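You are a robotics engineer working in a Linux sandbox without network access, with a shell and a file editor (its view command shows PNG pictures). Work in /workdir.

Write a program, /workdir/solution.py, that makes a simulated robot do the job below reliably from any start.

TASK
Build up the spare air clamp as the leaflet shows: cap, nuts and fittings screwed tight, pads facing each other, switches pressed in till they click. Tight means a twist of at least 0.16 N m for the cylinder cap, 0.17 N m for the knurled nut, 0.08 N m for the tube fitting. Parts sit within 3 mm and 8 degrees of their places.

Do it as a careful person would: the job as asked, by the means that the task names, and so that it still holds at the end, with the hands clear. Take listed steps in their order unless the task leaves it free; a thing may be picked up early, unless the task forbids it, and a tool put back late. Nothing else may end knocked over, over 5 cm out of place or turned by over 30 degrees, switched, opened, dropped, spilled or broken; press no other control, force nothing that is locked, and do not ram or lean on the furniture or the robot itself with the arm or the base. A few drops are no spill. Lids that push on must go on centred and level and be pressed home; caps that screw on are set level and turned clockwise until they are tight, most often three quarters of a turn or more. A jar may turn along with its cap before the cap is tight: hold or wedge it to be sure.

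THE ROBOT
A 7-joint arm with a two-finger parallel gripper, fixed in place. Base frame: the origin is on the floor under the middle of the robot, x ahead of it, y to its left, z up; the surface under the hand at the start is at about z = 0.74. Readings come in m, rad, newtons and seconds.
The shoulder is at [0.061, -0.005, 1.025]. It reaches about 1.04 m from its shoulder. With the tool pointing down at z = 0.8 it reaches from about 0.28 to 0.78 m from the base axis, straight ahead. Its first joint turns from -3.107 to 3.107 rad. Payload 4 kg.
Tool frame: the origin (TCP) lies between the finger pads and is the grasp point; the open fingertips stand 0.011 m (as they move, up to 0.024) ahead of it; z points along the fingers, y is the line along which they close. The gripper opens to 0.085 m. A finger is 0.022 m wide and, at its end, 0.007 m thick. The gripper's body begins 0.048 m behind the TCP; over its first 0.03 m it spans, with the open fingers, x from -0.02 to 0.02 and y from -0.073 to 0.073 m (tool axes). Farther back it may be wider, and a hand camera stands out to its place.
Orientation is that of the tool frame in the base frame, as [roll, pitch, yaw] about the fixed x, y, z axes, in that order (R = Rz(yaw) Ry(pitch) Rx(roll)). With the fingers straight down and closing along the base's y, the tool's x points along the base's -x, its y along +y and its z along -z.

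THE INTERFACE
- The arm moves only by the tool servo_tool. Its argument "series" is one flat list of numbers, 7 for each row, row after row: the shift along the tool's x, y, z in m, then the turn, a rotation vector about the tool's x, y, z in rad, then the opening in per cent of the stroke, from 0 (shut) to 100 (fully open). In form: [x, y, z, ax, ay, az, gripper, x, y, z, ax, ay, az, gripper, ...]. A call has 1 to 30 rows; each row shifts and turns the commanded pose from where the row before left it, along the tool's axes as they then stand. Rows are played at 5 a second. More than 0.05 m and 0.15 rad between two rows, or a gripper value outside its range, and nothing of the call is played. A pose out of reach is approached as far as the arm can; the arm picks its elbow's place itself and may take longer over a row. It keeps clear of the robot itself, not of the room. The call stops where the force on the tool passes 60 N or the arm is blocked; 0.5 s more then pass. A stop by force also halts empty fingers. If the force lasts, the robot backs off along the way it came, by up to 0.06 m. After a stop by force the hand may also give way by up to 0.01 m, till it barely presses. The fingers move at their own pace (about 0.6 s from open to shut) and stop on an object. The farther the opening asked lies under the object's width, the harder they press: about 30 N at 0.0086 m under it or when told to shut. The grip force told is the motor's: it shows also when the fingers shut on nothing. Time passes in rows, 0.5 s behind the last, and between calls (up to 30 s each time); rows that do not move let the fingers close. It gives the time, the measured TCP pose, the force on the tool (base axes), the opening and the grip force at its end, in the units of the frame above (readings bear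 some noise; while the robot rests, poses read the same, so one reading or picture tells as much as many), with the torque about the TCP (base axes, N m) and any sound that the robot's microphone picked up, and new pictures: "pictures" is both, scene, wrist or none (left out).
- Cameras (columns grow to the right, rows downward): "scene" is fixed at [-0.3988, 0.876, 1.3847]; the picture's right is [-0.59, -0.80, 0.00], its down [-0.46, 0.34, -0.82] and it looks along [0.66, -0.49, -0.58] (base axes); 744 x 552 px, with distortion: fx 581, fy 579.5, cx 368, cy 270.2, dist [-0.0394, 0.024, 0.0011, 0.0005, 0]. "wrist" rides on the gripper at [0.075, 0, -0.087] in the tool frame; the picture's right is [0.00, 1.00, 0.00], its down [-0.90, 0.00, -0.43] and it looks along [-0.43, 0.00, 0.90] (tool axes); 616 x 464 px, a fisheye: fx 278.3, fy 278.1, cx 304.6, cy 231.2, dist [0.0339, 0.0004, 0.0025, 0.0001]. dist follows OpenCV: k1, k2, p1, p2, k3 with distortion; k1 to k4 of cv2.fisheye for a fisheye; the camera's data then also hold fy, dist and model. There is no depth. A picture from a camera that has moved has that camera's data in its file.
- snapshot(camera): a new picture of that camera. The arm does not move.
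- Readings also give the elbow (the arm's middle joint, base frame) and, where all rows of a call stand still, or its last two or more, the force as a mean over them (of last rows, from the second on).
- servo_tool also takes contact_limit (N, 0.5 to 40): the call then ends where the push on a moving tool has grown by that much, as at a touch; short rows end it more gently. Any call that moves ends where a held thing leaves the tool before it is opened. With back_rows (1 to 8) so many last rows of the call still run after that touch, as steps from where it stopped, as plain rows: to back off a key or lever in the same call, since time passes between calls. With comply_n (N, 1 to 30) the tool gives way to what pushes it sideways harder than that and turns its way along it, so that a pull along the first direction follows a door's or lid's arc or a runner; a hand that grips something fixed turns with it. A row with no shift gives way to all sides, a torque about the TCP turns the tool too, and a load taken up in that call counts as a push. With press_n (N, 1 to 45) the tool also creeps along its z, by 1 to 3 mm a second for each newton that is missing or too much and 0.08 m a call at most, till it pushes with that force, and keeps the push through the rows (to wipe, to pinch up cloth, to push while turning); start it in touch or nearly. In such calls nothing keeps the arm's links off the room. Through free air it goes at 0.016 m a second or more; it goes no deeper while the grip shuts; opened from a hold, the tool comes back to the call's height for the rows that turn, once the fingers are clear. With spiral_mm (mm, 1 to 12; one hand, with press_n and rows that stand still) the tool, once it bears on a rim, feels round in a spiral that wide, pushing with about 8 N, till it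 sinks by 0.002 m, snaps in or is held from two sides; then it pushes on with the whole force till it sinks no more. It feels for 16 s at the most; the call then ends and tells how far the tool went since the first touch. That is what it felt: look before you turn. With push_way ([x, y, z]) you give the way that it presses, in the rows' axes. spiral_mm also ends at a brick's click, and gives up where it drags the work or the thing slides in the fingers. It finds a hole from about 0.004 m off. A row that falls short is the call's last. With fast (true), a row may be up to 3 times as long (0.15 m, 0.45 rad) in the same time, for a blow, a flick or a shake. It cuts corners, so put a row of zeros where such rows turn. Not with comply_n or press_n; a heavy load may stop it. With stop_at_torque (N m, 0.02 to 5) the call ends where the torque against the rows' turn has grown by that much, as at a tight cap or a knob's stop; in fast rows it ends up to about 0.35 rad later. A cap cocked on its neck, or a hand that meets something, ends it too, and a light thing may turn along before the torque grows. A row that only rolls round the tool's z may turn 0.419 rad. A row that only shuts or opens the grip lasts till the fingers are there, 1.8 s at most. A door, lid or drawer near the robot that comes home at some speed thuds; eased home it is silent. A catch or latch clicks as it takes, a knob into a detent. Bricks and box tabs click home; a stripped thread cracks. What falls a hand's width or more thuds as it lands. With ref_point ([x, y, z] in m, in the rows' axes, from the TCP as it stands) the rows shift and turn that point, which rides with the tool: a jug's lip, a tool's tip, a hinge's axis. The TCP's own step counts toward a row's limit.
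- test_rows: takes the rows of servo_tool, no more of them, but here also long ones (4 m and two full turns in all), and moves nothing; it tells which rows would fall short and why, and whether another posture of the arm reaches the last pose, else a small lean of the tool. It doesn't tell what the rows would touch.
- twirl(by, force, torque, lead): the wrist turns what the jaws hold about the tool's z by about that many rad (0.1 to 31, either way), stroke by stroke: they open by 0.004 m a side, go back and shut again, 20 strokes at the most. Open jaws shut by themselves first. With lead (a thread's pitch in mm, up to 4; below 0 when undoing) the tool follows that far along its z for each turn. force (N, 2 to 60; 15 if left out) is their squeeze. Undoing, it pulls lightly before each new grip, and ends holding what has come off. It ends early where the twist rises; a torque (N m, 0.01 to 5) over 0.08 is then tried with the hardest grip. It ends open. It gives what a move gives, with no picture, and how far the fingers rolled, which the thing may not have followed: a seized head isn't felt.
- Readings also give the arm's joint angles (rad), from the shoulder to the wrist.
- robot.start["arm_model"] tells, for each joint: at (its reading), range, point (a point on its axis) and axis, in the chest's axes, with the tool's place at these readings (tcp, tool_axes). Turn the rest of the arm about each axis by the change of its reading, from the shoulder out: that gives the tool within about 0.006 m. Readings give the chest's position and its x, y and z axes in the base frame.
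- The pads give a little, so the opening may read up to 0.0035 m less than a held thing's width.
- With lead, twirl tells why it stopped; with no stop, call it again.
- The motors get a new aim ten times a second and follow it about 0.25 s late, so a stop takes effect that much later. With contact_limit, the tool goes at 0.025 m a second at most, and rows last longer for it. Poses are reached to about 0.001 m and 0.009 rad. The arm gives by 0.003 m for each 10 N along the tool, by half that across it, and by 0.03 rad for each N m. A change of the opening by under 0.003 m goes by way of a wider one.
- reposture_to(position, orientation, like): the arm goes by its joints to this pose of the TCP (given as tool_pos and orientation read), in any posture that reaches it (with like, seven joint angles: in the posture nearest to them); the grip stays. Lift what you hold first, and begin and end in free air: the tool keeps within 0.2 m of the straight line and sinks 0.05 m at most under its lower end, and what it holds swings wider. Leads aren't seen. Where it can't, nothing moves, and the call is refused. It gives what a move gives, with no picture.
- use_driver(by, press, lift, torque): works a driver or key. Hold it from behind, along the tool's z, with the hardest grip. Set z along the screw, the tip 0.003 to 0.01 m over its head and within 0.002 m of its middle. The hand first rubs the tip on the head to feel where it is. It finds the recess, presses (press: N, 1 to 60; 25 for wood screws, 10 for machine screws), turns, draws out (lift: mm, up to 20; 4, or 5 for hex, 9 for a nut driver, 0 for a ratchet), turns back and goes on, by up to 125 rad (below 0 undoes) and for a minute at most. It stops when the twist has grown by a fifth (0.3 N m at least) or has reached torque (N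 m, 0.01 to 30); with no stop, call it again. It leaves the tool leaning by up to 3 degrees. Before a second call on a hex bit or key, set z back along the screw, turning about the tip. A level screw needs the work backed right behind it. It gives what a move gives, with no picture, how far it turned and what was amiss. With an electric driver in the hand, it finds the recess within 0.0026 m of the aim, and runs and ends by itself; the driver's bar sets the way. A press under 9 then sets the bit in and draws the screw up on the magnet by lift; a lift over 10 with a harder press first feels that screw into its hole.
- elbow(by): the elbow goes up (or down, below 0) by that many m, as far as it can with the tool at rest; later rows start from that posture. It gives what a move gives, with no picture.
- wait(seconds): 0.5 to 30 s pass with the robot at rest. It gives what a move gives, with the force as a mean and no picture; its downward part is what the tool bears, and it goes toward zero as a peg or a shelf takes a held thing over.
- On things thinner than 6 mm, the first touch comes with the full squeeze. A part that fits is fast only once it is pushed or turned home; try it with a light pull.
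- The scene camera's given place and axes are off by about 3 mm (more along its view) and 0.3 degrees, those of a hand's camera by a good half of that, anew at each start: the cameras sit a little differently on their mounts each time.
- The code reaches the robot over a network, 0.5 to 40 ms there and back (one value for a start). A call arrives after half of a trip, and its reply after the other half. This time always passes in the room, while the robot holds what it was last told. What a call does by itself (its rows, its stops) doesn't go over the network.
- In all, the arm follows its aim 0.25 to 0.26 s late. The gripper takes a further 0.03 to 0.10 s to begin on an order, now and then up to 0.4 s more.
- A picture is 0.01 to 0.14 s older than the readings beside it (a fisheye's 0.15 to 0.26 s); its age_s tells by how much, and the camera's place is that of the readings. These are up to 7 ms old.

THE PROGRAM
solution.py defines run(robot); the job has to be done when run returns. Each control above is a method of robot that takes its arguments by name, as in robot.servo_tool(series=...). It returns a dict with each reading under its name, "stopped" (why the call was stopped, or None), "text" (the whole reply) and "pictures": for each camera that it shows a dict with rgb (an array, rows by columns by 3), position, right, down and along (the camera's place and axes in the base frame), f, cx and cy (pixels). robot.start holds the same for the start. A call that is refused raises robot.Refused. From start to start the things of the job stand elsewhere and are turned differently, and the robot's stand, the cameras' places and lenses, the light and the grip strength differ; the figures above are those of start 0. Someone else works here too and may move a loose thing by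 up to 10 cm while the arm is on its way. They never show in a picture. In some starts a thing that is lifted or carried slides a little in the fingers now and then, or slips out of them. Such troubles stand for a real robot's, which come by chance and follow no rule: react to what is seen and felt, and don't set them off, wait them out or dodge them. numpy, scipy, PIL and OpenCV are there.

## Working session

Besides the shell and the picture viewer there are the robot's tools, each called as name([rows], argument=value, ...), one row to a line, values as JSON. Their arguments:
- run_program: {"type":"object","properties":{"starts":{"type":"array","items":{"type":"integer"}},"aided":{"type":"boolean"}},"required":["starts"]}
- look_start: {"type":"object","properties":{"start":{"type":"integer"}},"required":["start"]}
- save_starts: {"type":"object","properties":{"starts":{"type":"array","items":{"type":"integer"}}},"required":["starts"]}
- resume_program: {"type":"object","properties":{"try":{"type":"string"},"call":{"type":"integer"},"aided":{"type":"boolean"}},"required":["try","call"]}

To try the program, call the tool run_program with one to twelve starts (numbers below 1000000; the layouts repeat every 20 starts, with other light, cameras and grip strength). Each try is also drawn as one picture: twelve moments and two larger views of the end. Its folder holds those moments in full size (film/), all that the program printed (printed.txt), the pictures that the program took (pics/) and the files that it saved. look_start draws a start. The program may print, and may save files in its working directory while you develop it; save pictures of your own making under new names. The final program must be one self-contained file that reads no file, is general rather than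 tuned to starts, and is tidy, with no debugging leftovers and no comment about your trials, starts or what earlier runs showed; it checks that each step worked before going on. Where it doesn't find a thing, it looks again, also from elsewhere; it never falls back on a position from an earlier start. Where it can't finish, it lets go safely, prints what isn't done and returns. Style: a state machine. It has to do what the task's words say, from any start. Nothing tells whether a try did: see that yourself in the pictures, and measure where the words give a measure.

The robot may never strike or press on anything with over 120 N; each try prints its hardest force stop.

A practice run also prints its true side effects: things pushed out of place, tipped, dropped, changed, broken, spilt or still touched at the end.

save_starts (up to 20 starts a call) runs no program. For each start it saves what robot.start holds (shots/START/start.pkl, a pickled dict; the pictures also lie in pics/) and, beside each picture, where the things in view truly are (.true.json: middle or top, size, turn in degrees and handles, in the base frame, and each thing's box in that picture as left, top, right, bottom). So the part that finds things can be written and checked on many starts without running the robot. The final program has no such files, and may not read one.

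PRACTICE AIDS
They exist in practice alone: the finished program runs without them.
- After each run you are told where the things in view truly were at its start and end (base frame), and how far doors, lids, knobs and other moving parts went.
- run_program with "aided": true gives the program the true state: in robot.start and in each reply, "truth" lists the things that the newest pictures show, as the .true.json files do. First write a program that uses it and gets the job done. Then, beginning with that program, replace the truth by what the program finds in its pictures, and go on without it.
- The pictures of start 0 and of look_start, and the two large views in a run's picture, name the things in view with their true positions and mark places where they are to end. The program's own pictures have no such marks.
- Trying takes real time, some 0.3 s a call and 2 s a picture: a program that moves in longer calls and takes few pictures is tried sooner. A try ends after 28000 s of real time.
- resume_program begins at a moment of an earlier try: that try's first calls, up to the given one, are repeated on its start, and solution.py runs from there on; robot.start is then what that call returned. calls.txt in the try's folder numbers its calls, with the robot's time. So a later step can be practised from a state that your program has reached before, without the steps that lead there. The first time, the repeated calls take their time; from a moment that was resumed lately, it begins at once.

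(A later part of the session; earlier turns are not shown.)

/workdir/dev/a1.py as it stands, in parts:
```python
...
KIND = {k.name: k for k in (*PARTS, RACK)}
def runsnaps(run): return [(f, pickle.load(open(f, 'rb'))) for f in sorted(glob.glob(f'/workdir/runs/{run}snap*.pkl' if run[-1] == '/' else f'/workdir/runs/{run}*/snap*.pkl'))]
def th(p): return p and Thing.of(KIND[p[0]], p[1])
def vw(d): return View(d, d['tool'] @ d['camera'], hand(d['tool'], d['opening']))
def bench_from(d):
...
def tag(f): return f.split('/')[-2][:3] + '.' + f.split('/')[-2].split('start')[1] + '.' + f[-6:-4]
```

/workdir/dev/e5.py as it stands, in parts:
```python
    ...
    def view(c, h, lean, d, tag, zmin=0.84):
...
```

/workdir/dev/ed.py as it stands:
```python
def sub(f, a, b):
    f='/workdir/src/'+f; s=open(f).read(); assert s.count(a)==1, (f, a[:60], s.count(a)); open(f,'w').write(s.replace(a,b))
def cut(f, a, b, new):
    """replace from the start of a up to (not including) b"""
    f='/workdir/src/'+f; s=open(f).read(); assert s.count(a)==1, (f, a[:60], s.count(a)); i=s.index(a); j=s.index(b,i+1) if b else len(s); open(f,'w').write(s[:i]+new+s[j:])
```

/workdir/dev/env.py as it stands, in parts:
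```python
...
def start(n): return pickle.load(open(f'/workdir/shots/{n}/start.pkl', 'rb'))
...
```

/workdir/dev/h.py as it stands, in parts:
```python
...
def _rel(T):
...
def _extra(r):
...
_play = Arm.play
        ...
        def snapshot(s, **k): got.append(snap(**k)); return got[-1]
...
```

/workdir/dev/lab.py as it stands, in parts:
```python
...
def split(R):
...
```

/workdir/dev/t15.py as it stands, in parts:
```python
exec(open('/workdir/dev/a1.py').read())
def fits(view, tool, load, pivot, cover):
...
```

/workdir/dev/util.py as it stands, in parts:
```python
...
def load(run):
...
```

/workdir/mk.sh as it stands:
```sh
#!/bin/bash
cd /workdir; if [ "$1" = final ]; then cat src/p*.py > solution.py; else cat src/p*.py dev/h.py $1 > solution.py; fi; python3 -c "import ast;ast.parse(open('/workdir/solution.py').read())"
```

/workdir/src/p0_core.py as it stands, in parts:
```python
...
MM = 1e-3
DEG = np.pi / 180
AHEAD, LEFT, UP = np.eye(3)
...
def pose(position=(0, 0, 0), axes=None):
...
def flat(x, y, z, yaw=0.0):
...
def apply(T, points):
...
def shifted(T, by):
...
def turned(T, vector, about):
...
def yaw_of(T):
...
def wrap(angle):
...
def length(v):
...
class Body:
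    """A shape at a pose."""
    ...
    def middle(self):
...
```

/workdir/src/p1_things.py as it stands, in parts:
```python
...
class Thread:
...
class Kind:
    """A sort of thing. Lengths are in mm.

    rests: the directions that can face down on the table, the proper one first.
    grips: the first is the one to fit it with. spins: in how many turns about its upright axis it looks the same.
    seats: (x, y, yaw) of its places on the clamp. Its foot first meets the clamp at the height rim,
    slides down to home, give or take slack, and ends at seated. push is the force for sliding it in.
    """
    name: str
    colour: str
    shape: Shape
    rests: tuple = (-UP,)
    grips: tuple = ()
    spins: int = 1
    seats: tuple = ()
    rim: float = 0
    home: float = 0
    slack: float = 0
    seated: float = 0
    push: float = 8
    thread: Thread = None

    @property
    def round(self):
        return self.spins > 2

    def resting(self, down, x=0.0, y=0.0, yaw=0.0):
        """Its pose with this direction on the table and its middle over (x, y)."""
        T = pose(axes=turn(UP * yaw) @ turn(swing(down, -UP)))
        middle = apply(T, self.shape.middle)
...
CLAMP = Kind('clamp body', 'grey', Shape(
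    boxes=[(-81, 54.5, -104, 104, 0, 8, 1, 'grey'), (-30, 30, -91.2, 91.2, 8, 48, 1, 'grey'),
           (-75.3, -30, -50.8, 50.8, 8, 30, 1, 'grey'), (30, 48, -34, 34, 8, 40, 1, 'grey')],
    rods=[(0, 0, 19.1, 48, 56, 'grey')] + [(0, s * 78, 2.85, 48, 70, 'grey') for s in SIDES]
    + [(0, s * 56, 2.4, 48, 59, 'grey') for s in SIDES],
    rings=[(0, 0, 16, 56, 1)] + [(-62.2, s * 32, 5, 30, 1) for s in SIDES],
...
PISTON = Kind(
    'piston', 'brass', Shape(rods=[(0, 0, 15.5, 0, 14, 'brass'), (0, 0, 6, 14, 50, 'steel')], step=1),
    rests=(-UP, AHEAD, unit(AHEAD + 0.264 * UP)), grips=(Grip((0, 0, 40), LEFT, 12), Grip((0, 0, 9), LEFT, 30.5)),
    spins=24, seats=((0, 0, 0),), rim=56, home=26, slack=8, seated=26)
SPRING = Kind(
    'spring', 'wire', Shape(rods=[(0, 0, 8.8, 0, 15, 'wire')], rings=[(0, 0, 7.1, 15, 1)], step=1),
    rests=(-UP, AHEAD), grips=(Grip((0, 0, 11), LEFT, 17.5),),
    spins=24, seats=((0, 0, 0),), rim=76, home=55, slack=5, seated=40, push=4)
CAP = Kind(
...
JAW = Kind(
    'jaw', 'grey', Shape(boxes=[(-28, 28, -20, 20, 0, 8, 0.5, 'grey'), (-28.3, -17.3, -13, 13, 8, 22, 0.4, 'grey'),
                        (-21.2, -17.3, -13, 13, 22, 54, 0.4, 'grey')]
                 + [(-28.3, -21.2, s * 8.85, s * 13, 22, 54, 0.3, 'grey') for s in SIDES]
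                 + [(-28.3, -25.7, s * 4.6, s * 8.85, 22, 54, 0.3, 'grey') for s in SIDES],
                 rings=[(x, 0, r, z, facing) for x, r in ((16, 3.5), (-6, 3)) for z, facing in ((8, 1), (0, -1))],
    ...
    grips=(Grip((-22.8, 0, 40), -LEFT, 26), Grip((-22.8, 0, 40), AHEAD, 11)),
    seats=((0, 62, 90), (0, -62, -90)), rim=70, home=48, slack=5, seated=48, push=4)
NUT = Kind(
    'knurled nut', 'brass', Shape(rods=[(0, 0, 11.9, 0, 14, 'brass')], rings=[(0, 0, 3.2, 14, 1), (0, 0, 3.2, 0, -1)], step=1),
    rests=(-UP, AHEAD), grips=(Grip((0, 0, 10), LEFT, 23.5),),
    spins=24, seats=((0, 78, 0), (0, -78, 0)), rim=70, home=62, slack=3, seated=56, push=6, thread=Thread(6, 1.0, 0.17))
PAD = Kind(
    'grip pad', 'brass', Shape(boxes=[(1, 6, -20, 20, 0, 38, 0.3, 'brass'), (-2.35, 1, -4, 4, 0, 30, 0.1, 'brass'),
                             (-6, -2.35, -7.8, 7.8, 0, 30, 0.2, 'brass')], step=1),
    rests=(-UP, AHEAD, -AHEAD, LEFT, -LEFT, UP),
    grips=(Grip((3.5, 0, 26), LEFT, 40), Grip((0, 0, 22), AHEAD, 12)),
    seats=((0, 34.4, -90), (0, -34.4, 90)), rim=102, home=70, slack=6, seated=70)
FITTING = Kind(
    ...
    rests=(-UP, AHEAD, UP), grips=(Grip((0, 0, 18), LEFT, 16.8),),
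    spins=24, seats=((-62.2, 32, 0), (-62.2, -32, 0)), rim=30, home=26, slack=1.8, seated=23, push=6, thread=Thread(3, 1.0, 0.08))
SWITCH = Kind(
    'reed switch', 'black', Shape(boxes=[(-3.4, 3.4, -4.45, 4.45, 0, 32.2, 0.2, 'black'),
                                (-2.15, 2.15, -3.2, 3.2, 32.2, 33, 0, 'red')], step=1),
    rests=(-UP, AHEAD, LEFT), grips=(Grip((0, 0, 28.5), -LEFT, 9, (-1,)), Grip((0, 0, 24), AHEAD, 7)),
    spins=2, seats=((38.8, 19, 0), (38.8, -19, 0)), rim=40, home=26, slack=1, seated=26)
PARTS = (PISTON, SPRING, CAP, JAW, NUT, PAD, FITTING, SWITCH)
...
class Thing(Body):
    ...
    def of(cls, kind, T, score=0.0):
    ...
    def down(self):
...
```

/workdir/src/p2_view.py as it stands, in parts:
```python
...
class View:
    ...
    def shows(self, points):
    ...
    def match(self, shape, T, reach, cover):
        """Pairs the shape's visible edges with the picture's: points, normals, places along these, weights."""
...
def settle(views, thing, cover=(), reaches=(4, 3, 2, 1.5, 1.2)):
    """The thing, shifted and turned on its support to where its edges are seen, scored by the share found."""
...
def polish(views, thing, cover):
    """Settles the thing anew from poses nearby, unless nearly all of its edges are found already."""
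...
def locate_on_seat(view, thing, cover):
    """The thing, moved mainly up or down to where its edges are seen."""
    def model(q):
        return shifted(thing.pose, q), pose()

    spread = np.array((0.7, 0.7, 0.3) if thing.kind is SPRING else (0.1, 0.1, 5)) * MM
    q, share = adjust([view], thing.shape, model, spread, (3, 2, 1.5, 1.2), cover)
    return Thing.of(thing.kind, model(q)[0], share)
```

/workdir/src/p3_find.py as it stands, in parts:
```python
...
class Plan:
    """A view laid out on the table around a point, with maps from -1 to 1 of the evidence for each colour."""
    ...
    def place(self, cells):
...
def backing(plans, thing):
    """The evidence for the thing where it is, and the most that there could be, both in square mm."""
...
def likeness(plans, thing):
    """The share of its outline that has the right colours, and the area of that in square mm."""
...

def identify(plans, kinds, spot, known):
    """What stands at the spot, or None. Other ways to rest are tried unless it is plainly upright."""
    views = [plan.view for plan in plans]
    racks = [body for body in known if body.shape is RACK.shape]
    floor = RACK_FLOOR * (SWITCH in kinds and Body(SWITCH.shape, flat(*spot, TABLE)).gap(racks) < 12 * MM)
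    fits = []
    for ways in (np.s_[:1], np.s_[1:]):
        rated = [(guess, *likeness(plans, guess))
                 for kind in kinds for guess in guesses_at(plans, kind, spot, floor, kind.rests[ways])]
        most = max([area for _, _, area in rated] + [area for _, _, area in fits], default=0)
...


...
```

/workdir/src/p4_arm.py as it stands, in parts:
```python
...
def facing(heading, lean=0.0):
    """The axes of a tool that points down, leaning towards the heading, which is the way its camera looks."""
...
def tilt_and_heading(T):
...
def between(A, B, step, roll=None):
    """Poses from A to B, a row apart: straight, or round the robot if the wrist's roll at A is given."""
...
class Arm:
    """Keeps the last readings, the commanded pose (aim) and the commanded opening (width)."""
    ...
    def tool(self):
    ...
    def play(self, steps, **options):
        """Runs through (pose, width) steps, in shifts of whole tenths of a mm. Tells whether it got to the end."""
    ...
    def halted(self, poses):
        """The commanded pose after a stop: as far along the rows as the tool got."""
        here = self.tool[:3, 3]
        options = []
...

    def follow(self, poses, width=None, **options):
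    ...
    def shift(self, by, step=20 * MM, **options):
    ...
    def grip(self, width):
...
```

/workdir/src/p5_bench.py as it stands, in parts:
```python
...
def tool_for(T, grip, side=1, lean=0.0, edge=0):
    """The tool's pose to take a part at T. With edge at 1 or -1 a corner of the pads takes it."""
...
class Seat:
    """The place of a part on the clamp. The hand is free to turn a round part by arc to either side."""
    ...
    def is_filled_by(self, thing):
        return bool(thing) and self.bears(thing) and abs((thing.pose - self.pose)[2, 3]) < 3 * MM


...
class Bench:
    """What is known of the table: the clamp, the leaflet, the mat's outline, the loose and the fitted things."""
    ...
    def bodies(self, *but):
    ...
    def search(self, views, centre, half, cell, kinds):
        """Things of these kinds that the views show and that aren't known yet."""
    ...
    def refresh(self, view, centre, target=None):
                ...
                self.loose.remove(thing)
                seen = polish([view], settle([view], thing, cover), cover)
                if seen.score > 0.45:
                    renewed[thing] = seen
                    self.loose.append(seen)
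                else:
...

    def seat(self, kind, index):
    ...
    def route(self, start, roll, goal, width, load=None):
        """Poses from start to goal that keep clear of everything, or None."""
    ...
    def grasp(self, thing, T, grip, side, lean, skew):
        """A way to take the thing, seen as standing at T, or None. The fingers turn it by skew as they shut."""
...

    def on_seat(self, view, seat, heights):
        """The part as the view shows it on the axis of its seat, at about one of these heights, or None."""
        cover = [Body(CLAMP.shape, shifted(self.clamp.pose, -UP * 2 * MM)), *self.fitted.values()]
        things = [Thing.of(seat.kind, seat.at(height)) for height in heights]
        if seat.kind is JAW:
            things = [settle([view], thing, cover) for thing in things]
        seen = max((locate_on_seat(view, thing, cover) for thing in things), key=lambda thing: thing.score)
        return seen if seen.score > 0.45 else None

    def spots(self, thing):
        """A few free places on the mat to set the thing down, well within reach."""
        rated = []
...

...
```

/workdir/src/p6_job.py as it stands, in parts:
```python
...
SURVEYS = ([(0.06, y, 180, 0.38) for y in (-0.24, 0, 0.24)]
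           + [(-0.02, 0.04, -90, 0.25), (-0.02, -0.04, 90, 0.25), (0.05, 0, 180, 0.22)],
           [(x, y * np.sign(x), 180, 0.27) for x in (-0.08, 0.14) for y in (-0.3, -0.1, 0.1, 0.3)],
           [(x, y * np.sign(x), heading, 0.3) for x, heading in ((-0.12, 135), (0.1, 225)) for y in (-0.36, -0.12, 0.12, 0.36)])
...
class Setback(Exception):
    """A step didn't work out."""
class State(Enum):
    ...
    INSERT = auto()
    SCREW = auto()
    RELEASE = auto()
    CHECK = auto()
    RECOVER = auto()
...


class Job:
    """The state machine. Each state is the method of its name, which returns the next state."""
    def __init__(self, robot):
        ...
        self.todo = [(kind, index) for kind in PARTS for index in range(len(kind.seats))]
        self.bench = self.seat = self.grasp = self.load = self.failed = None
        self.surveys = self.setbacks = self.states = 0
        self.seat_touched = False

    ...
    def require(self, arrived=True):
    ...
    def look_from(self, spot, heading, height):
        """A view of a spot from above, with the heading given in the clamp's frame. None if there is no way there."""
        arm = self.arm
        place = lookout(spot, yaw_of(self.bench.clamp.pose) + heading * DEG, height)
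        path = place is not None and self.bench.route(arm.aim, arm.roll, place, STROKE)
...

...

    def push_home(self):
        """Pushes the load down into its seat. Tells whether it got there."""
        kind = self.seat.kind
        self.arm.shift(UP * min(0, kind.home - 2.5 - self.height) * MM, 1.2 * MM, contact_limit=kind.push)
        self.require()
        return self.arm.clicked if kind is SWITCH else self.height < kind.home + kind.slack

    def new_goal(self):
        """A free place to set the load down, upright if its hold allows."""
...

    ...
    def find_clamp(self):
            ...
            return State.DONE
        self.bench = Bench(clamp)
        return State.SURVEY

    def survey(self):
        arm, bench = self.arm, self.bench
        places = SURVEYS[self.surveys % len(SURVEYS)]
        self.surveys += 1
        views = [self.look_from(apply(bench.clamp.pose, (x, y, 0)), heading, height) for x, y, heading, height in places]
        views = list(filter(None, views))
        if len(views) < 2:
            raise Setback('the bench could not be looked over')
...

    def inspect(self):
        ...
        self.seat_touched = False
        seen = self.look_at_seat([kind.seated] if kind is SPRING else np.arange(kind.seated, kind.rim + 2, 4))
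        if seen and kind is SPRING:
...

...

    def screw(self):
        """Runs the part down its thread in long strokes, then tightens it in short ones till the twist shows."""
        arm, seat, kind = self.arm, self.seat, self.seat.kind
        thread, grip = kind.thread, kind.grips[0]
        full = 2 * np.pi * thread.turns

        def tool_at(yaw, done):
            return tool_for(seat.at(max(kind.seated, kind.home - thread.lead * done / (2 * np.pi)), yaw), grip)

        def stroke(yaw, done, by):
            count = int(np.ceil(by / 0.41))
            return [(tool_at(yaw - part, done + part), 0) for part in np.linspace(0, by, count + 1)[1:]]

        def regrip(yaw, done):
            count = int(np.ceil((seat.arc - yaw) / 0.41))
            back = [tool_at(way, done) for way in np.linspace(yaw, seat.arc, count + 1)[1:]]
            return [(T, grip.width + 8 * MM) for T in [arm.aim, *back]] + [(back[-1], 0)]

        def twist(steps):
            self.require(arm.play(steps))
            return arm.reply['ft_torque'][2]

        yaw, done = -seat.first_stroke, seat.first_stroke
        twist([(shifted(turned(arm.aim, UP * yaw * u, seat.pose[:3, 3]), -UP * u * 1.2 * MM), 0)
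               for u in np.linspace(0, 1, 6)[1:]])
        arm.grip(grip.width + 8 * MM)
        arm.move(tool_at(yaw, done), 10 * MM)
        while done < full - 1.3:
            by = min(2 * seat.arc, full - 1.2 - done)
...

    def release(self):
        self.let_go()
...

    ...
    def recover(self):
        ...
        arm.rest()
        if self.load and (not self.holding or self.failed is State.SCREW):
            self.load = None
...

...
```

View /workdir/v/a.png

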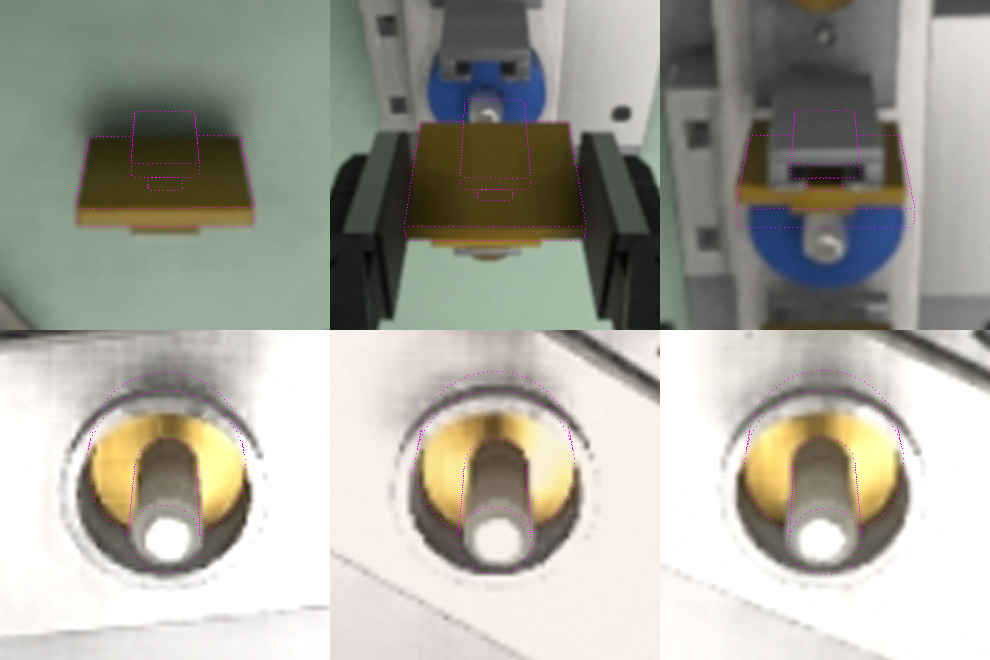

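```bash
cd /workdir
cat > dev/e7.py <<'E'


def run(robot):
    robot.start['pictures'] = robot.snapshot(camera='wrist')['pictures']
    arm = Arm(robot); T0 = pose(arm.tool[:3, 3], facing(tilt_and_heading(arm.tool)[1])); arm.aim = arm.tool
    def yaw():
        r = robot.snapshot(camera='wrist')
        c = [t for t in r['truth'] if t['name'] == 'knurled nut']
        t = min(c, key=lambda t: length(np.array(t['centre']) - T0[:3, 3])); return t['yaw']
    def at(a): return turned(T0, UP * a, T0[:3, 3])
    def P(steps, **k):
        _play(arm, steps, **k); return arm.reply['ft_torque'][2]
    def regrip(a0, a1, w): P([(arm.aim, 0.032)] + [(at(a), 0.032) for a in np.linspace(a0, a1, 9)] + [(at(a1), w)])
    print('yaw', yaw()); a = 0
    for w in [0.0195] * 5 + [0.0] * 3:
        regrip(a, 1.0, w); a = 1.0; out = []
        for i in range(6):
            a -= 0.17; tz = P([(at(a), w)]); out.append(f"{tz * 100:.0f}/{yaw():.0f}")
        print('grip', arm.reply['finger_force'], ' '.join(out))
    regrip(a, 0.0, 0); a = 0; out = []
    for i in range(12):
        a += 0.08; tz = P([(at(a), 0)]); out.append(f"{tz * 100:.0f}/{yaw():.0f}")
    print('undo', ' '.join(out))
    for lim in (0.15, 0.2, 0.25, 0.3, 0.35, 0.45):
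        regrip(a, 1.0, 0.0195)
        tz = P([(at(x), 0.0195) for x in np.linspace(1, 0, 7)[1:]], stop_at_torque=lim); a = wrap(yaw_of(arm.tool) - yaw_of(T0))
        print('limit', lim, 'tz', tz, 'left', round(a, 2), 'yaw', yaw(), arm.reply['stopped'])
    r = robot.twirl(by=0.5, force=60, torque=0.3); print('twirl', _extra(r), r['finger_force'], yaw())
    print('\n' * 3000)
E
./mk.sh dev/e7.py
```

```text
(no output)
```

resume_program(try="021_start10", call=231, aided=true)

```text
start 10: the program ran to its end; ended at 607 s after 151 calls; force stops 0; side effects: none; picture: runs/022_start10/film.png
truly, at the start (base frame, m): brass piston middle [0.356, 0.464, 0.765], turned 116.0 degrees; piston spring middle [0.361, 0.342, 0.747], turned -96.0 degrees; clamp jaw middle [0.419, 0.39, 0.767], turned -12.0 degrees; grip pad middle [0.421, -0.054, 0.759], turned 135.0 degrees; clamp jaw middle [0.649, 0.506, 0.767], turned -58.0 degrees; grip pad middle [0.668, -0.061, 0.759], turned 50.0 degrees; cylinder cap middle [0.539, 0.395, 0.747], turned 164.0 degrees; knurled nut middle [0.619, 0.171, 0.747], turned 97.0 degrees; tube fitting middle [0.413, 0.295, 0.755], turned -59.0 degrees; reed switch middle [0.37, 0.147, 0.759], turned -90.0 degrees; knurled nut middle [0.488, 0.021, 0.747], turned 16.0 degrees; tube fitting middle [0.65, 0.215, 0.755], turned -19.0 degrees; reed switch middle [0.37, 0.107, 0.759], turned -90.0 degrees; red plug middle [0.518, -0.151, 0.746], turned -90.0 degrees; red lead middle [0.411, -0.173, 0.743]; red plug middle [0.518, -0.195, 0.746], turned -90.0 degrees
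truly, at the end (base frame, m): clamp jaw middle [0.53, 0.3, 0.815], turned 90.0 degrees; grip pad middle [0.421, -0.054, 0.759], turned 135.0 degrees; clamp jaw middle [0.53, 0.175, 0.815], turned -90.0 degrees; grip pad middle [0.668, -0.061, 0.759], turned 50.0 degrees; cylinder cap middle [0.53, 0.237, 0.795], turned 147.0 degrees; knurled nut middle [0.619, 0.171, 0.747], turned 97.0 degrees; tube fitting middle [0.413, 0.295, 0.755], turned -59.0 degrees; reed switch middle [0.37, 0.147, 0.759], turned -90.0 degrees; knurled nut middle [0.53, 0.315, 0.803], turned 78.0 degrees; tube fitting middle [0.65, 0.215, 0.755], turned -19.0 degrees; reed switch middle [0.37, 0.107, 0.759], turned -90.0 degrees; leaflet middle [0.789, 0.192, 0.873], turned -91.0 degrees
```

```bash
cd /workdir && grep -v '^$' runs/022_start10/printed.txt | cut -c1-260
```

```text
yaw 143.0
grip 21.8 4/133 1/124 3/114 6/104 13/95 20/87
grip 24.3 19/85 6/85 20/84 21/81 16/81 3/81
grip 21.1 21/81 5/81 7/81 16/81 12/81 6/81
grip 21.4 23/81 8/80 6/80 22/80 17/80 0/80
grip 24.5 22/80 12/80 -2/80 23/80 16/79 3/79
grip 43.3 43/75 37/69 5/69 -7/69 45/69 29/69
grip 44.1 4/69 50/68 29/68 10/68 36/68 26/68
grip 43.8 12/68 43/68 30/67 6/67 45/67 32/67
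undo -16/67 -8/67 -24/67 -37/68 -43/72 -33/76 -29/81 -19/86 -12/90 -9/95 -7/100 -4/104
limit 0.15 tz -0.06 left 0.69 yaw 94.0 stopped in row 3: the torque grew by the amount asked; the commanded pose is now the measured one
limit 0.2 tz -0.12 left 0.57 yaw 87.0 stopped in row 4: the torque grew by the amount asked; the commanded pose is now the measured one
limit 0.25 tz -0.06 left 0.39 yaw 82.0 stopped in row 5: the torque grew by the amount asked; the commanded pose is now the measured one
limit 0.3 tz 0.01 left 0.39 yaw 80.0 stopped in row 6: the torque grew by the amount asked; the commanded pose is now the measured one
limit 0.35 tz 0.03 left -0.0 yaw 80.0 None
limit 0.45 tz -0.01 left -0.0 yaw 80.0 None
twirl fingers rolled: 0.017 | strokes: 2 | stopped: the twist at the wrist rose to the torque asked for 0.1 78.0
```

```bash
cd /workdir
python3 dev/tq.py 021_start1/.. 2>/dev/null | head -0; python3 dev/tq.py 021_start39 fitting 22; python3 dev/tq.py 021_start39 cap 14;  python3 dev/tq.py 021_start14 fitting 22
cat > dev/t16.py <<'E'
exec(open('/workdir/dev/a1.py').read())
# seat check on full and on empty seats: edge score / colour likeness
import collections
R=collections.defaultdict(list)
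keys=[(k,i) for k in PARTS for i in range(len(k.seats))]
for run in sys.argv[1:]:
  done=set()
  for f,d in runsnaps(run):
    if d['state']=='CHECK' and (f[:-8],d['todo'][0]) not in done:
        done.add((f[:-8],d['todo'][0]))
        b=bench_from(d); v=vw(d); k=KIND[d['todo'][0][0]]; n=keys.index((k,d['todo'][0][1]))
        P=[Plan(v,d['seat'][:3,3],0.22,1.5*MM)]
        def sc(seat):
            cover = [Body(CLAMP.shape, shifted(b.clamp.pose, -UP * 2 * MM)), *b.fitted.values()]
            t = Thing.of(seat.kind, seat.pose)
            if not v.shows(t.middle[None])[0]: return None
            if seat.kind is JAW: t = settle([v], t, cover)
            s=locate_on_seat(v, t, cover); return s.score,(s.pose[2,3]-seat.pose[2,3])*1000,likeness(P,t)[0]
        R[k.name,'full'].append(sc(Seat(k,d['seat'])))
        b.fitted[keys[n]]=Thing.of(k,d['seat'])
        if n+1<len(keys):
            k2,i2=keys[n+1]; s=Seat(k2,b.clamp.pose@flat(k2.seats[i2][0]*MM,k2.seats[i2][1]*MM,k2.seated*MM,k2.seats[i2][2]*DEG))
            R[k2.name,'empty'].append(sc(s))
for k in sorted(R):
    a=np.array([x for x in R[k] if x]); print(k,len(a),'score',np.sort(a[:,0])[[0,1,len(a)//2,-2,-1]],'dz',np.sort(a[:,1])[[0,1,-2,-1]],'like',np.sort(a[:,2])[[0,1,len(a)//2,-2,-1]])
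E
python3 dev/t16.py 020 021; python3 dev/t15.py 021 x | awk '{ if ($0 ~ /true/) print }' | python3 -c "
import sys,re
for l in sys.stdin:
    m=re.search(r'true +(\S+) +(\S+) t *(\S+)',l)
    if abs(float(m[2]))>1.3 or abs(float(m[3]))>2.5 or abs(float(m[1]))>1.3: print(l.rstrip())"
```

```text
021_start39 force 23.8
   ting 21 z 58.7 -4 1 1 -2 -3 0 1 1 5 0 3 1 -5 1 1 3 1 6 13 13 14
   ting 24 z 59.5 1 0 -1 3 4 1 3 4 1 2 -2 1 -2 0 2 6 9 14 8 14 7 14
021_start39 force 23.8
    cap 16 z 73.9 -1 -3 0 -6 -2 -1 -2 3 0 12 27 33 14 40
021_start14 force 29.6
   ting 33 z 59.4 -2 -2 5 1 0 0 7 13 6 5 8 8 11 7 11 4 12 7 14 12 10 12
   ting 24 z 58.2 1 -1 0 4 1 0 -3 -3 1 2 2 0 0 -3 0 -1 4 13 11 8 13 17
('cylinder cap', 'empty') 15 score [0.15 0.15 0.21 0.24 0.26] dz [-1.29 -0.09  1.44  1.83] like [-1. -1. -1. -1. -1.]
('cylinder cap', 'full') 15 score [0.76 0.77 0.84 0.89 0.91] dz [-1.13 -0.8  -0.01  0.06] like [0.77 0.77 0.79 0.8  0.82]
('grip pad', 'empty') 20 score [0.11 0.12 0.21 0.35 0.37] dz [-1.89 -1.46  2.38  2.8 ] like [-1.   -0.99 -0.93 -0.88 -0.86]
('grip pad', 'full') 30 score [0.31 0.52 0.8  0.89 0.9 ] dz [-1.94 -1.57  1.37  1.86] like [-0.4   0.07  0.15  0.75  0.75]
('jaw', 'empty') 11 score [0.05 0.07 0.1  0.13 0.19] dz [-0.08 -0.03  0.09  0.26] like [0.54 0.86 0.88 0.99 1.  ]
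('jaw', 'full') 30 score [0.52 0.54 0.74 0.83 0.87] dz [-0.51 -0.45  0.08  0.45] like [0.94 0.95 0.96 0.97 0.98]
('knurled nut', 'empty') 7 score [0.   0.   0.12 0.22 0.25] dz [-5.12 -4.28  0.    0.  ] like [-1.   -1.   -1.   -1.   -0.99]
('knurled nut', 'full') 30 score [0.63 0.64 0.74 0.88 0.91] dz [-1.3  -0.85  0.8   0.99] like [0.65 0.67 0.73 0.77 0.77]
('piston', 'full') 16 score [0.19 0.24 0.65 0.82 0.89] dz [-3.24 -2.42  1.6   1.97] like [0.23 0.28 0.47 0.51 0.55]
('reed switch', 'empty') 27 score [0.05 0.09 0.26 0.44 0.45] dz [-2.31 -1.65  3.15  3.2 ] like [-0.94 -0.92 -0.72 -0.53 -0.5 ]
('reed switch', 'full') 26 score [0.49 0.56 0.69 0.82 0.86] dz [-1.95 -1.61  1.07  1.96] like [-0.12 -0.06  0.16  0.27  0.28]
('spring', 'empty') 16 score [0.18 0.2  0.3  0.37 0.42] dz [-0.02 -0.02  0.01  0.02] like [0.35 0.41 0.46 0.53 0.53]
('spring', 'full') 15 score [0.51 0.58 0.7  0.89 0.95] dz [-0.07 -0.07  0.04  0.06] like [0.83 0.87 0.91 0.95 0.95]
('tube fitting', 'empty') 23 score [0.08 0.1  0.14 0.25 0.29] dz [-2.53 -2.45  2.11  2.14] like [-0.73 -0.72 -0.6   0.24  0.34]
('tube fitting', 'full') 28 score [0.55 0.59 0.68 0.75 0.76] dz [-1.02 -0.99  0.6   0.69] like [0.59 0.66 0.76 0.84 0.86]
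021.1.07 piston true   1.4  -0.1 t -0  |   0.0  -0.0 p  0.0 s0.56 |   0.6   4.3 p  1.9 s0.62
021.1.19 jaw    true   0.8   1.9 t  4  |   0.3   0.0 p -0.0 s0.40 |   0.1   2.6 p -3.7 s0.74
021.13.16 jaw    true   1.8   2.0 t  4  |   0.1  -0.0 p -0.0 s0.25 |   0.5   4.1 p  1.4 s0.37
```

```bash
cd /workdir && cat > dev/t18.py <<'E'
exec(open('/workdir/dev/a1.py').read())
for run in sys.argv[1:]:
  for f,d in runsnaps(run):
    if d['state']=='APPROACH' and d['target'][0]=='grip pad':
        b=bench_from(d); v=vw(d); t=th(d['target']); cover=[x for x in b.bodies() if length(x.middle-t.middle)>1e-6]
        t=polish([v],settle([v],t,cover),cover); c=apply(t.pose,(0.0035,0,0.019)); out=[t.score]
        for ax in (2,0,1):
            T=turned(t.pose,t.pose[:3,ax]*np.pi,c); out.append(settle([v],Thing.of(PAD,T),cover,(2.5,2,1.5,1.2)).score)
        print(tag(f),'key to camera' if (v.eye-c)@t.pose[:3,0]<0 else 'key away     ',np.array(out))
E
python3 dev/t18.py 020 021
```

```text
020.0.31 key to camera [0.86 0.8  0.81 0.66]
020.0.34 key to camera [0.8  0.79 0.76 0.67]
020.19.29 key to camera [0.84 0.81 0.79 0.67]
020.19.32 key away      [0.89 0.48 0.68 0.51]
020.6.54 key to camera [0.84 0.75 0.77 0.63]
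020.6.57 key to camera [0.74 0.68 0.59 0.54]
020.6.66 key to camera [0.79 0.73 0.71 0.62]
020.9.29 key to camera [0.76 0.76 0.73 0.62]
020.9.32 key to camera [0.85 0.8  0.77 0.68]
021.1.67 key to camera [0.82 0.72 0.74 0.62]
021.1.70 key away      [0.83 0.54 0.71 0.54]
021.10.29 key to camera [0.79 0.74 0.76 0.62]
021.10.32 key to camera [0.81 0.76 0.75 0.65]
021.12.29 key to camera [0.88 0.77 0.84 0.64]
021.12.32 key to camera [0.82 0.83 0.8  0.7 ]
021.13.27 key to camera [0.87 0.79 0.8  0.66]
021.13.30 key to camera [0.72 0.75 0.67 0.68]
021.14.35 key to camera [0.81 0.79 0.76 0.66]
021.14.38 key to camera [0.73 0.72 0.68 0.6 ]
021.17.28 key to camera [0.89 0.82 0.83 0.68]
021.17.31 key to camera [0.8  0.79 0.78 0.66]
021.2.27 key to camera [0.72 0.71 0.67 0.61]
021.2.30 key to camera [0.54 0.89 0.56 0.68]
021.3.34 key to camera [0.81 0.79 0.75 0.64]
021.3.37 key to camera [0.54 0.51 0.58 0.54]
021.39.51 key to camera [0.91 0.81 0.86 0.67]
021.39.54 key away      [0.96 0.61 0.83 0.61]
021.5.28 key to camera [0.68 0.58 0.6  0.5 ]
021.5.31 key away      [0.82 0.49 0.7  0.53]
021.7.36 key to camera [0.81 0.8  0.79 0.68]
021.7.39 key to camera [0.82 0.75 0.76 0.63]
```

```bash
cd /workdir && cat > dev/t18.py <<'E'
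exec(open('/workdir/dev/a1.py').read())
def count(v,t,cover):
    m=v.match(t.shape,t.pose,1.2,cover); return m[4].sum()*(t.score-0.4)
for run in sys.argv[1:]:
  for f,d in runsnaps(run):
    if d['state']=='APPROACH' and d['target'][0]=='grip pad':
        b=bench_from(d); v=vw(d); t=th(d['target']); cover=[x for x in b.bodies() if length(x.middle-t.middle)>1e-6]
        t=polish([v],settle([v],t,cover),cover); c=apply(t.pose,(0.0035,0,0.019)); out=[t]
        P=[Plan(v,c,0.1,0.8*MM)]
        for ax in (2,0,1):
            T=turned(t.pose,t.pose[:3,ax]*np.pi,c); out.append(settle([v],Thing.of(PAD,T),cover,(2.5,2,1.5,1.2)))
        print(tag(f).ljust(10),np.array([count(v,x,cover) for x in out]).round(), np.array([likeness(P,x)[1] for x in out]).round())
E
python3 dev/t18.py 020 021
```

```text
020.0.31   [147.  87. 131.  73.] [1114.  966. 1097.  867.]
020.0.34   [125.  84. 114.  72.] [1529. 1414. 1488. 1272.]
020.19.29  [143.  91. 127.  76.] [1097.  946. 1082.  846.]
020.19.32  [107.  26.  77.  34.] [1047.  886.  947.  932.]
020.6.54   [135.  76. 117.  62.] [1030.  888. 1026.  793.]
020.6.57   [118.  62.  60.  40.] [1383. 1250. 1337. 1125.]
020.6.66   [126.  72.  97.  60.] [1547. 1462. 1515. 1308.]
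020.9.29   [109.  80. 104.  61.] [1016.  852.  996.  757.]
020.9.32   [141.  89. 119.  76.] [1018.  881. 1016.  780.]
021.1.67   [125.  71. 107.  59.] [1017.  862. 1005.  773.]
021.1.70   [94. 43. 84. 44.] [977. 825. 888. 867.]
021.10.29  [116.  74. 113.  61.] [997. 857. 993. 769.]
021.10.32  [124.  80. 112.  67.] [1053.  913. 1046.  822.]
021.12.29  [137.  82. 134.  64.] [1012.  859. 1003.  772.]
021.12.32  [132.  93. 125.  80.] [1235. 1102. 1211.  992.]
021.13.27  [141.  85. 128.  71.] [1005.  859.  999.  767.]
021.13.30  [95. 77. 85. 76.] [1041.  887. 1027.  794.]
021.14.35  [118.  85. 110.  71.] [1005.  853.  994.  757.]
021.14.38  [98. 70. 87. 54.] [1062.  905. 1046.  816.]
021.17.28  [151.  91. 137.  78.] [1058.  912. 1045.  820.]
021.17.31  [120.  86. 120.  72.] [1103.  953. 1081.  860.]
021.2.27   [97. 69. 85. 56.] [988. 822. 962. 732.]
021.2.30   [ 42. 106.  51.  75.] [1069. 1175. 1128. 1050.]
021.3.34   [114.  86. 102.  68.] [945. 798. 944. 711.]
021.3.37   [26. 19. 31. 25.] [480. 303. 496. 272.]
021.39.51  [156.  90. 146.  74.] [1042.  883. 1027.  799.]
021.39.54  [123.  59. 119.  64.] [983. 804. 896. 845.]
021.5.28   [86. 39. 61. 27.] [988. 842. 984. 749.]
021.5.31   [93. 30. 84. 41.] [1012.  857.  923.  902.]
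021.7.36   [126.  88. 121.  76.] [1070.  904. 1045.  807.]
021.7.39   [131.  77. 113.  62.] [1108.  965. 1093.  871.]
```

```bash
cd /workdir && python3 - <<'E'
exec(open('/workdir/dev/ed.py').read())
f='p3_find.py'
sub(f,'''def identify(plans''','''def right_way_round(view, pad, cover):
    """The pad as it is or turned front to back, whichever accounts for more of its colour in the view."""
    other = settle([view], Thing.of(PAD, pad.pose @ flat(7 * MM, 0, 0, np.pi)), cover, (2.5, 2, 1.5, 1.2))
    plans = [Plan(view, pad.middle, 0.1, 1 * MM)]
    return max(pad, other, key=lambda one: backing(plans, one)[0])


def identify(plans''')
f='p5_bench.py'
sub(f,'''                seen = polish([view], settle([view], thing, cover), cover)
''','''                seen = polish([view], settle([view], thing, cover), cover)
                if thing is target and thing.kind is PAD and abs(thing.down[0]) < 0.5:
                    seen = right_way_round(view, seen, cover)
''')
cut(f,"    def on_seat(","    def spots",'''    def on_seat(self, view, seat, heights):
        """The part as the view shows it in its seat, with its foot at about one of these heights, or None."""
        cover = [Body(CLAMP.shape, shifted(self.clamp.pose, -UP * 2 * MM)), *self.fitted.values()]
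        things = [Thing.of(seat.kind, seat.at(height)) for height in heights]
        if seat.kind is JAW:
            things = [settle([view], thing, cover) for thing in things]
        seen = max((locate_on_seat(view, thing, cover) for thing in things), key=lambda thing: thing.score)
        colour, _ = likeness([Plan(view, seen.middle, 0.22, 1.5 * MM)], seen)
        return seen if seen.score + colour / 2 > seat.kind.sure else None

''')
sub(f,"abs((thing.pose - self.pose)[2, 3]) < 3 * MM","abs((thing.pose - self.pose)[2, 3]) < 3.5 * MM")
sub('p2_view.py',"thing.kind is SPRING else","thing.kind in (PISTON, SPRING) else")
f='p1_things.py'
sub(f,"""push is the force for sliding it in.
""","""push is the force for sliding it in.
    sure: how well its edges and colours must show for it to count as seen in its place.
""")
sub(f,"    push: float = 8\n","    push: float = 8\n    sure: float = 0.4\n")
sub(f,"slack=8, seated=26)","slack=8, seated=26, sure=0.05)")
sub(f,"home=55, slack=5, seated=40, push=4)","home=57, slack=3, seated=40, push=4, sure=0.78)")
sub(f,"slack=5, seated=48, push=4)","slack=5, seated=48, push=4, sure=0.8)")
sub(f,"slack=6, seated=70)","slack=6, seated=70, sure=0.3)")
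sub(f,"push=6, thread=Thread(3, 1.0, 0.08))","push=6, sure=0.6,\n    thread=Thread(3, 1.0, 0.08))")
sub(f,"slack=1, seated=26)","slack=1, seated=26, sure=0.25)")
f='p4_arm.py'
sub(f,'''        """The commanded pose after a stop: as far along the rows as the tool got."""
''','''        """The commanded pose after a stop: the measured one, or as far along the rows as the tool got."""
        if 'now the measured one' in self.reply['text']:
            return self.tool
''')
f='p6_job.py'
cut(f,"    def push_home","    def new_goal",'''    def push_home(self):
        """Pushes the load down into its seat. Tells whether it was stopped where it should be."""
        kind = self.seat.kind
        self.arm.shift(UP * min(0, kind.home - 4.5 - self.height) * MM, 1.2 * MM, contact_limit=kind.push)
        self.require()
        return self.arm.clicked if kind is SWITCH else kind.seated - 2.5 < self.height < kind.home + kind.slack

''')
cut(f,"    def screw(self)","    def release",'''    def screw(self):
        """Runs the part down its thread, stroke by stroke, till little more than the last twist is left."""
        arm, seat, thread = self.arm, self.seat, self.seat.kind.thread
        self.turned = seat.first_stroke
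        self.require(arm.follow([shifted(turned(arm.aim, -UP * self.turned * u, seat.pose[:3, 3]), -UP * u * 1.2 * MM)
                                 for u in np.linspace(0, 1, 6)[1:]]))
        while (left := 2 * np.pi * thread.turns - 1.0 - self.turned) > 0.1:
            self.require(arm.play(self.regrip(seat.arc) + self.stroke(seat.arc, min(2 * seat.arc, left), 0.41)))
            if arm.reply['ft_torque'][2] > thread.tight + 0.06:
                break
        return State.TIGHTEN

    def tighten(self):
        """Turns on till the twist has stopped two strokes. A grip that slips is asked for less, but always enough."""
        arm, tight, arc = self.arm, self.seat.kind.thread.tight, min(self.seat.arc, 0.5)
        stops = 0
        for slipped in range(18):
            self.require(arm.play(self.regrip(arc)))
            twist = max(tight + 0.04, 1.6 * tight + 0.03 - 0.02 * max(0, slipped - stops - 1))
            arrived = arm.play(self.stroke(arc, 2 * arc, 0.15), stop_at_torque=twist)
            stopped = 'torque grew' in arm.reply['text']
            self.require(arrived or stopped)
            stops += stopped
            if stops == 2:
                return State.RELEASE
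        raise Setback(f'the {self.seat.kind.name} does not get tight')

''')
sub(f,'''    def new_goal(self)''','''    def on_thread(self, yaw):
        """The tool's pose that holds the part at this yaw, as far down its thread as it has been turned."""
        kind = self.seat.kind
        height = max(kind.seated, kind.home - kind.thread.lead * self.turned / (2 * np.pi))
        return tool_for(self.seat.at(height, yaw), kind.grips[0])

    def regrip(self, to):
        """Steps that open the fingers, centre them on the thread, roll back to this yaw and shut."""
        aim = self.arm.aim
        yaw = wrap(tilt_and_heading(aim)[1] - tilt_and_heading(self.on_thread(0))[1])
        back = [self.on_thread(way) for way in np.linspace(yaw, to, int(abs(to - yaw) / 0.41) + 2)[1:]]
        wide = self.seat.kind.grips[0].width + 8 * MM
        return [(T, wide) for T in [aim, *between(aim, self.on_thread(yaw), 10 * MM), *back]] + [(back[-1], 0)]

    def stroke(self, yaw, by, row):
        """Steps that turn the part clockwise from this yaw, which counts as turned."""
        count, steps = int(np.ceil(by / row)), []
        for i in range(count):
            self.turned += by / count
            steps.append((self.on_thread(yaw - by * (i + 1) / count), 0))
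        return steps

    def new_goal(self)''')
sub(f,"    SCREW = auto()\n","    SCREW = auto()\n    TIGHTEN = auto()\n")
sub(f,"self.failed is State.SCREW","self.failed in (State.SCREW, State.TIGHTEN)")
sub(f,"self.surveys = self.setbacks = self.states = 0","self.surveys = self.setbacks = self.states = self.turned = 0")
sub(f,"[kind.seated] if kind is SPRING else np.arange(kind.seated, kind.rim + 2, 4)","[kind.seated] if kind is SPRING else {kind.seated, kind.home}")
E
./mk.sh; grep -n "foot\[" runs/021_start*/printed.txt | head -0; python3 - <<'E'
import re,glob,collections
R=collections.defaultdict(list)
for f in sorted(glob.glob('/workdir/runs/02[01]_*/printed.txt')):
    cur=None; last=None; n=0
    for l in open(f):
        if l.startswith(('SCREW','RELEASE')) and cur: R[cur].append(f'{last}'+('*'*(n-5 and (n-5)//4 if n>5 else 0))); cur=None
        if l.startswith('INSERT'): cur=' '.join(l.split()[1:-1]); n=0
        elif l.strip() and not l.startswith(' '): cur=None
        m=re.search(r'foot\[(.*?)\]',l)
        if m: last=m[1].split()[-1]; n+=1
for k,v in R.items(): print(k,' '.join(v))
E
```

```text
piston 26. 26.1 25.8 26.2 26.2** 25.9 26.4 25.9 26. 25.9 25.7 26.2* 26. 26. 25.8** 26.3
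spring 52.5 52.3 52.9 53.2 53.5 52.1 51.9 52.2 54. 52.3 51.7 50.8 52.9 52.7 52.3
cylinder cap 52.8 52.5 52.8 52.6 52.8 52.8 52.9 52.5 53.* 52.7 52.6***** 53. 53. 52.7 52.4
jaw 48.2 48.2** 47.9 47.9 48.1* 47.9 48. 47.7* 48.1 48.2 47.9 48.2 47.7 47.8 49.****** 48.2 47.8 48.4 47.9 48. 48.1 48.6 47.8 48.1 48. 47.8 48.1 47.9 47.7 48.7**
knurled nut 62.1 61.9 61.8 62.1 62.3 62.3 61.8 61.8 62.3 61.9 62.2 61.6 62. 61.8 61.9 62.1 62. 61.9** 62.3 61.8 61.2* 62.2 61.9 61.9 62.1 61.9 62.2 62. 62. 62.1
grip pad 70.1* 69.9 70.1 70. 70. 73. 70. 69.9 69.9 69.7 70.2 69.8 69.6 69.8 69.8 69.9 69.9* 70. 69.8 70. 69.9 67.3 70.2 70.2 69.9 69.9* 69.9 69.8 70.1 70.
tube fitting 25.9 26. 25.8 26.3 26.2* 25.9 25.9 26. 27.2 26.2 26. 25.8** 25.8 26. 25.8* 25.8 26. 26. 26.1 25.9 25.9 26.1 26. 26. 25.9 26. 25.9 25.9
reed switch 25.9 26.2 25.8 25.8 26.2 26. 26.2 25.8 26.1 26. 25.9 26.1 26.1 25.3 26.3 26. 26.3 26. 26. 25.4 26.3 25.2 26.2 26. 26.1 25.9
```

```bash
cd /workdir && python3 - <<'E'
exec(open('/workdir/dev/ed.py').read())
f='p6_job.py'
s=open('src/'+f).read().replace('self.turned','self.wound'); open('src/'+f,'w').write(s)
sub(f,'''        places = SURVEYS[self.surveys % len(SURVEYS)]
        self.surveys += 1
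        views = [self.look_from(apply(bench.clamp.pose, (x, y, 0)), heading, height) for x, y, heading, height in places]
        views = list(filter(None, views))
''','''        places = SURVEYS[self.surveys % len(SURVEYS)]
        self.surveys += 1
        views = list(filter(None, (self.look_from(apply(self.frame, (x, y, 0)), *way) for x, y, *way in places)))
''')
sub(f,"yaw_of(self.bench.clamp.pose) + heading * DEG, height)","yaw_of(self.frame) + heading * DEG, height)")
sub(f,"        self.bench = Bench(clamp)\n","        self.bench, self.frame = Bench(clamp), clamp.pose\n")
sub(f,"self.bench = self.seat = self.grasp","self.bench = self.frame = self.seat = self.grasp")
E
cat > dev/e8.py <<'E'


# ---- practice: let each part go once on its way, and skip what is not found again
_rng = np.random.default_rng(); _dropped = set(); _travel = Job.travel
def travel(self, goal, width=None):
    key = self.todo[0] if self.todo else None
    if self.load and self.now == 'ALIGN' and key not in _dropped:
        _dropped.add(key); arm = self.arm
        path = self.bench.route(arm.aim, arm.roll, goal, arm.opening, self.load); k = int(_rng.uniform(0.35, 0.95) * len(path))
        print(f'  DROP {key[0].name} at', _rel(path[k] @ self.load.pose))
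        arm.play([(T, 0 if i < k else self.grasp.grip.width + 5 * MM) for i, T in enumerate(path)]); arm.grip(0); self.require()
        return
    _travel(self, goal, width)
Job.travel = travel
def skip(self):
    kind, i = self.todo.pop(0); print(f'skipped {kind.name}')
    if kind is JAW: self.todo = [k for k in self.todo if k not in ((NUT, i), (PAD, i))]
    self.setbacks = self.states = self.surveys = 0
_choose = Job.choose
def choose(self):
    while self.todo:
        kind = self.todo[0][0]; things = [t for t in self.bench.loose if t.kind is kind]
        if self.setbacks <= 3 and not self.lacking and self.bench.choose(things, self.bench.seat(*self.todo[0])): break
        skip(self)
    return _choose(self)
Job.choose = choose
_screw, _check = Job.screw, Job.check
Job.screw = lambda self: _screw(self) if self.todo[0][1] == 0 else State.RELEASE
def check(self):
    if self.todo[0][0].thread and self.todo[0][1] == 1:
        self.bench.fitted[self.todo.pop(0)] = Thing.of(self.seat.kind, self.seat.at(self.seat.kind.home)); self.setbacks = self.states = 0; return State.CHOOSE
    return _check(self)
Job.check = check
E
./mk.sh dev/e8.py
```

```text
(no output)
```

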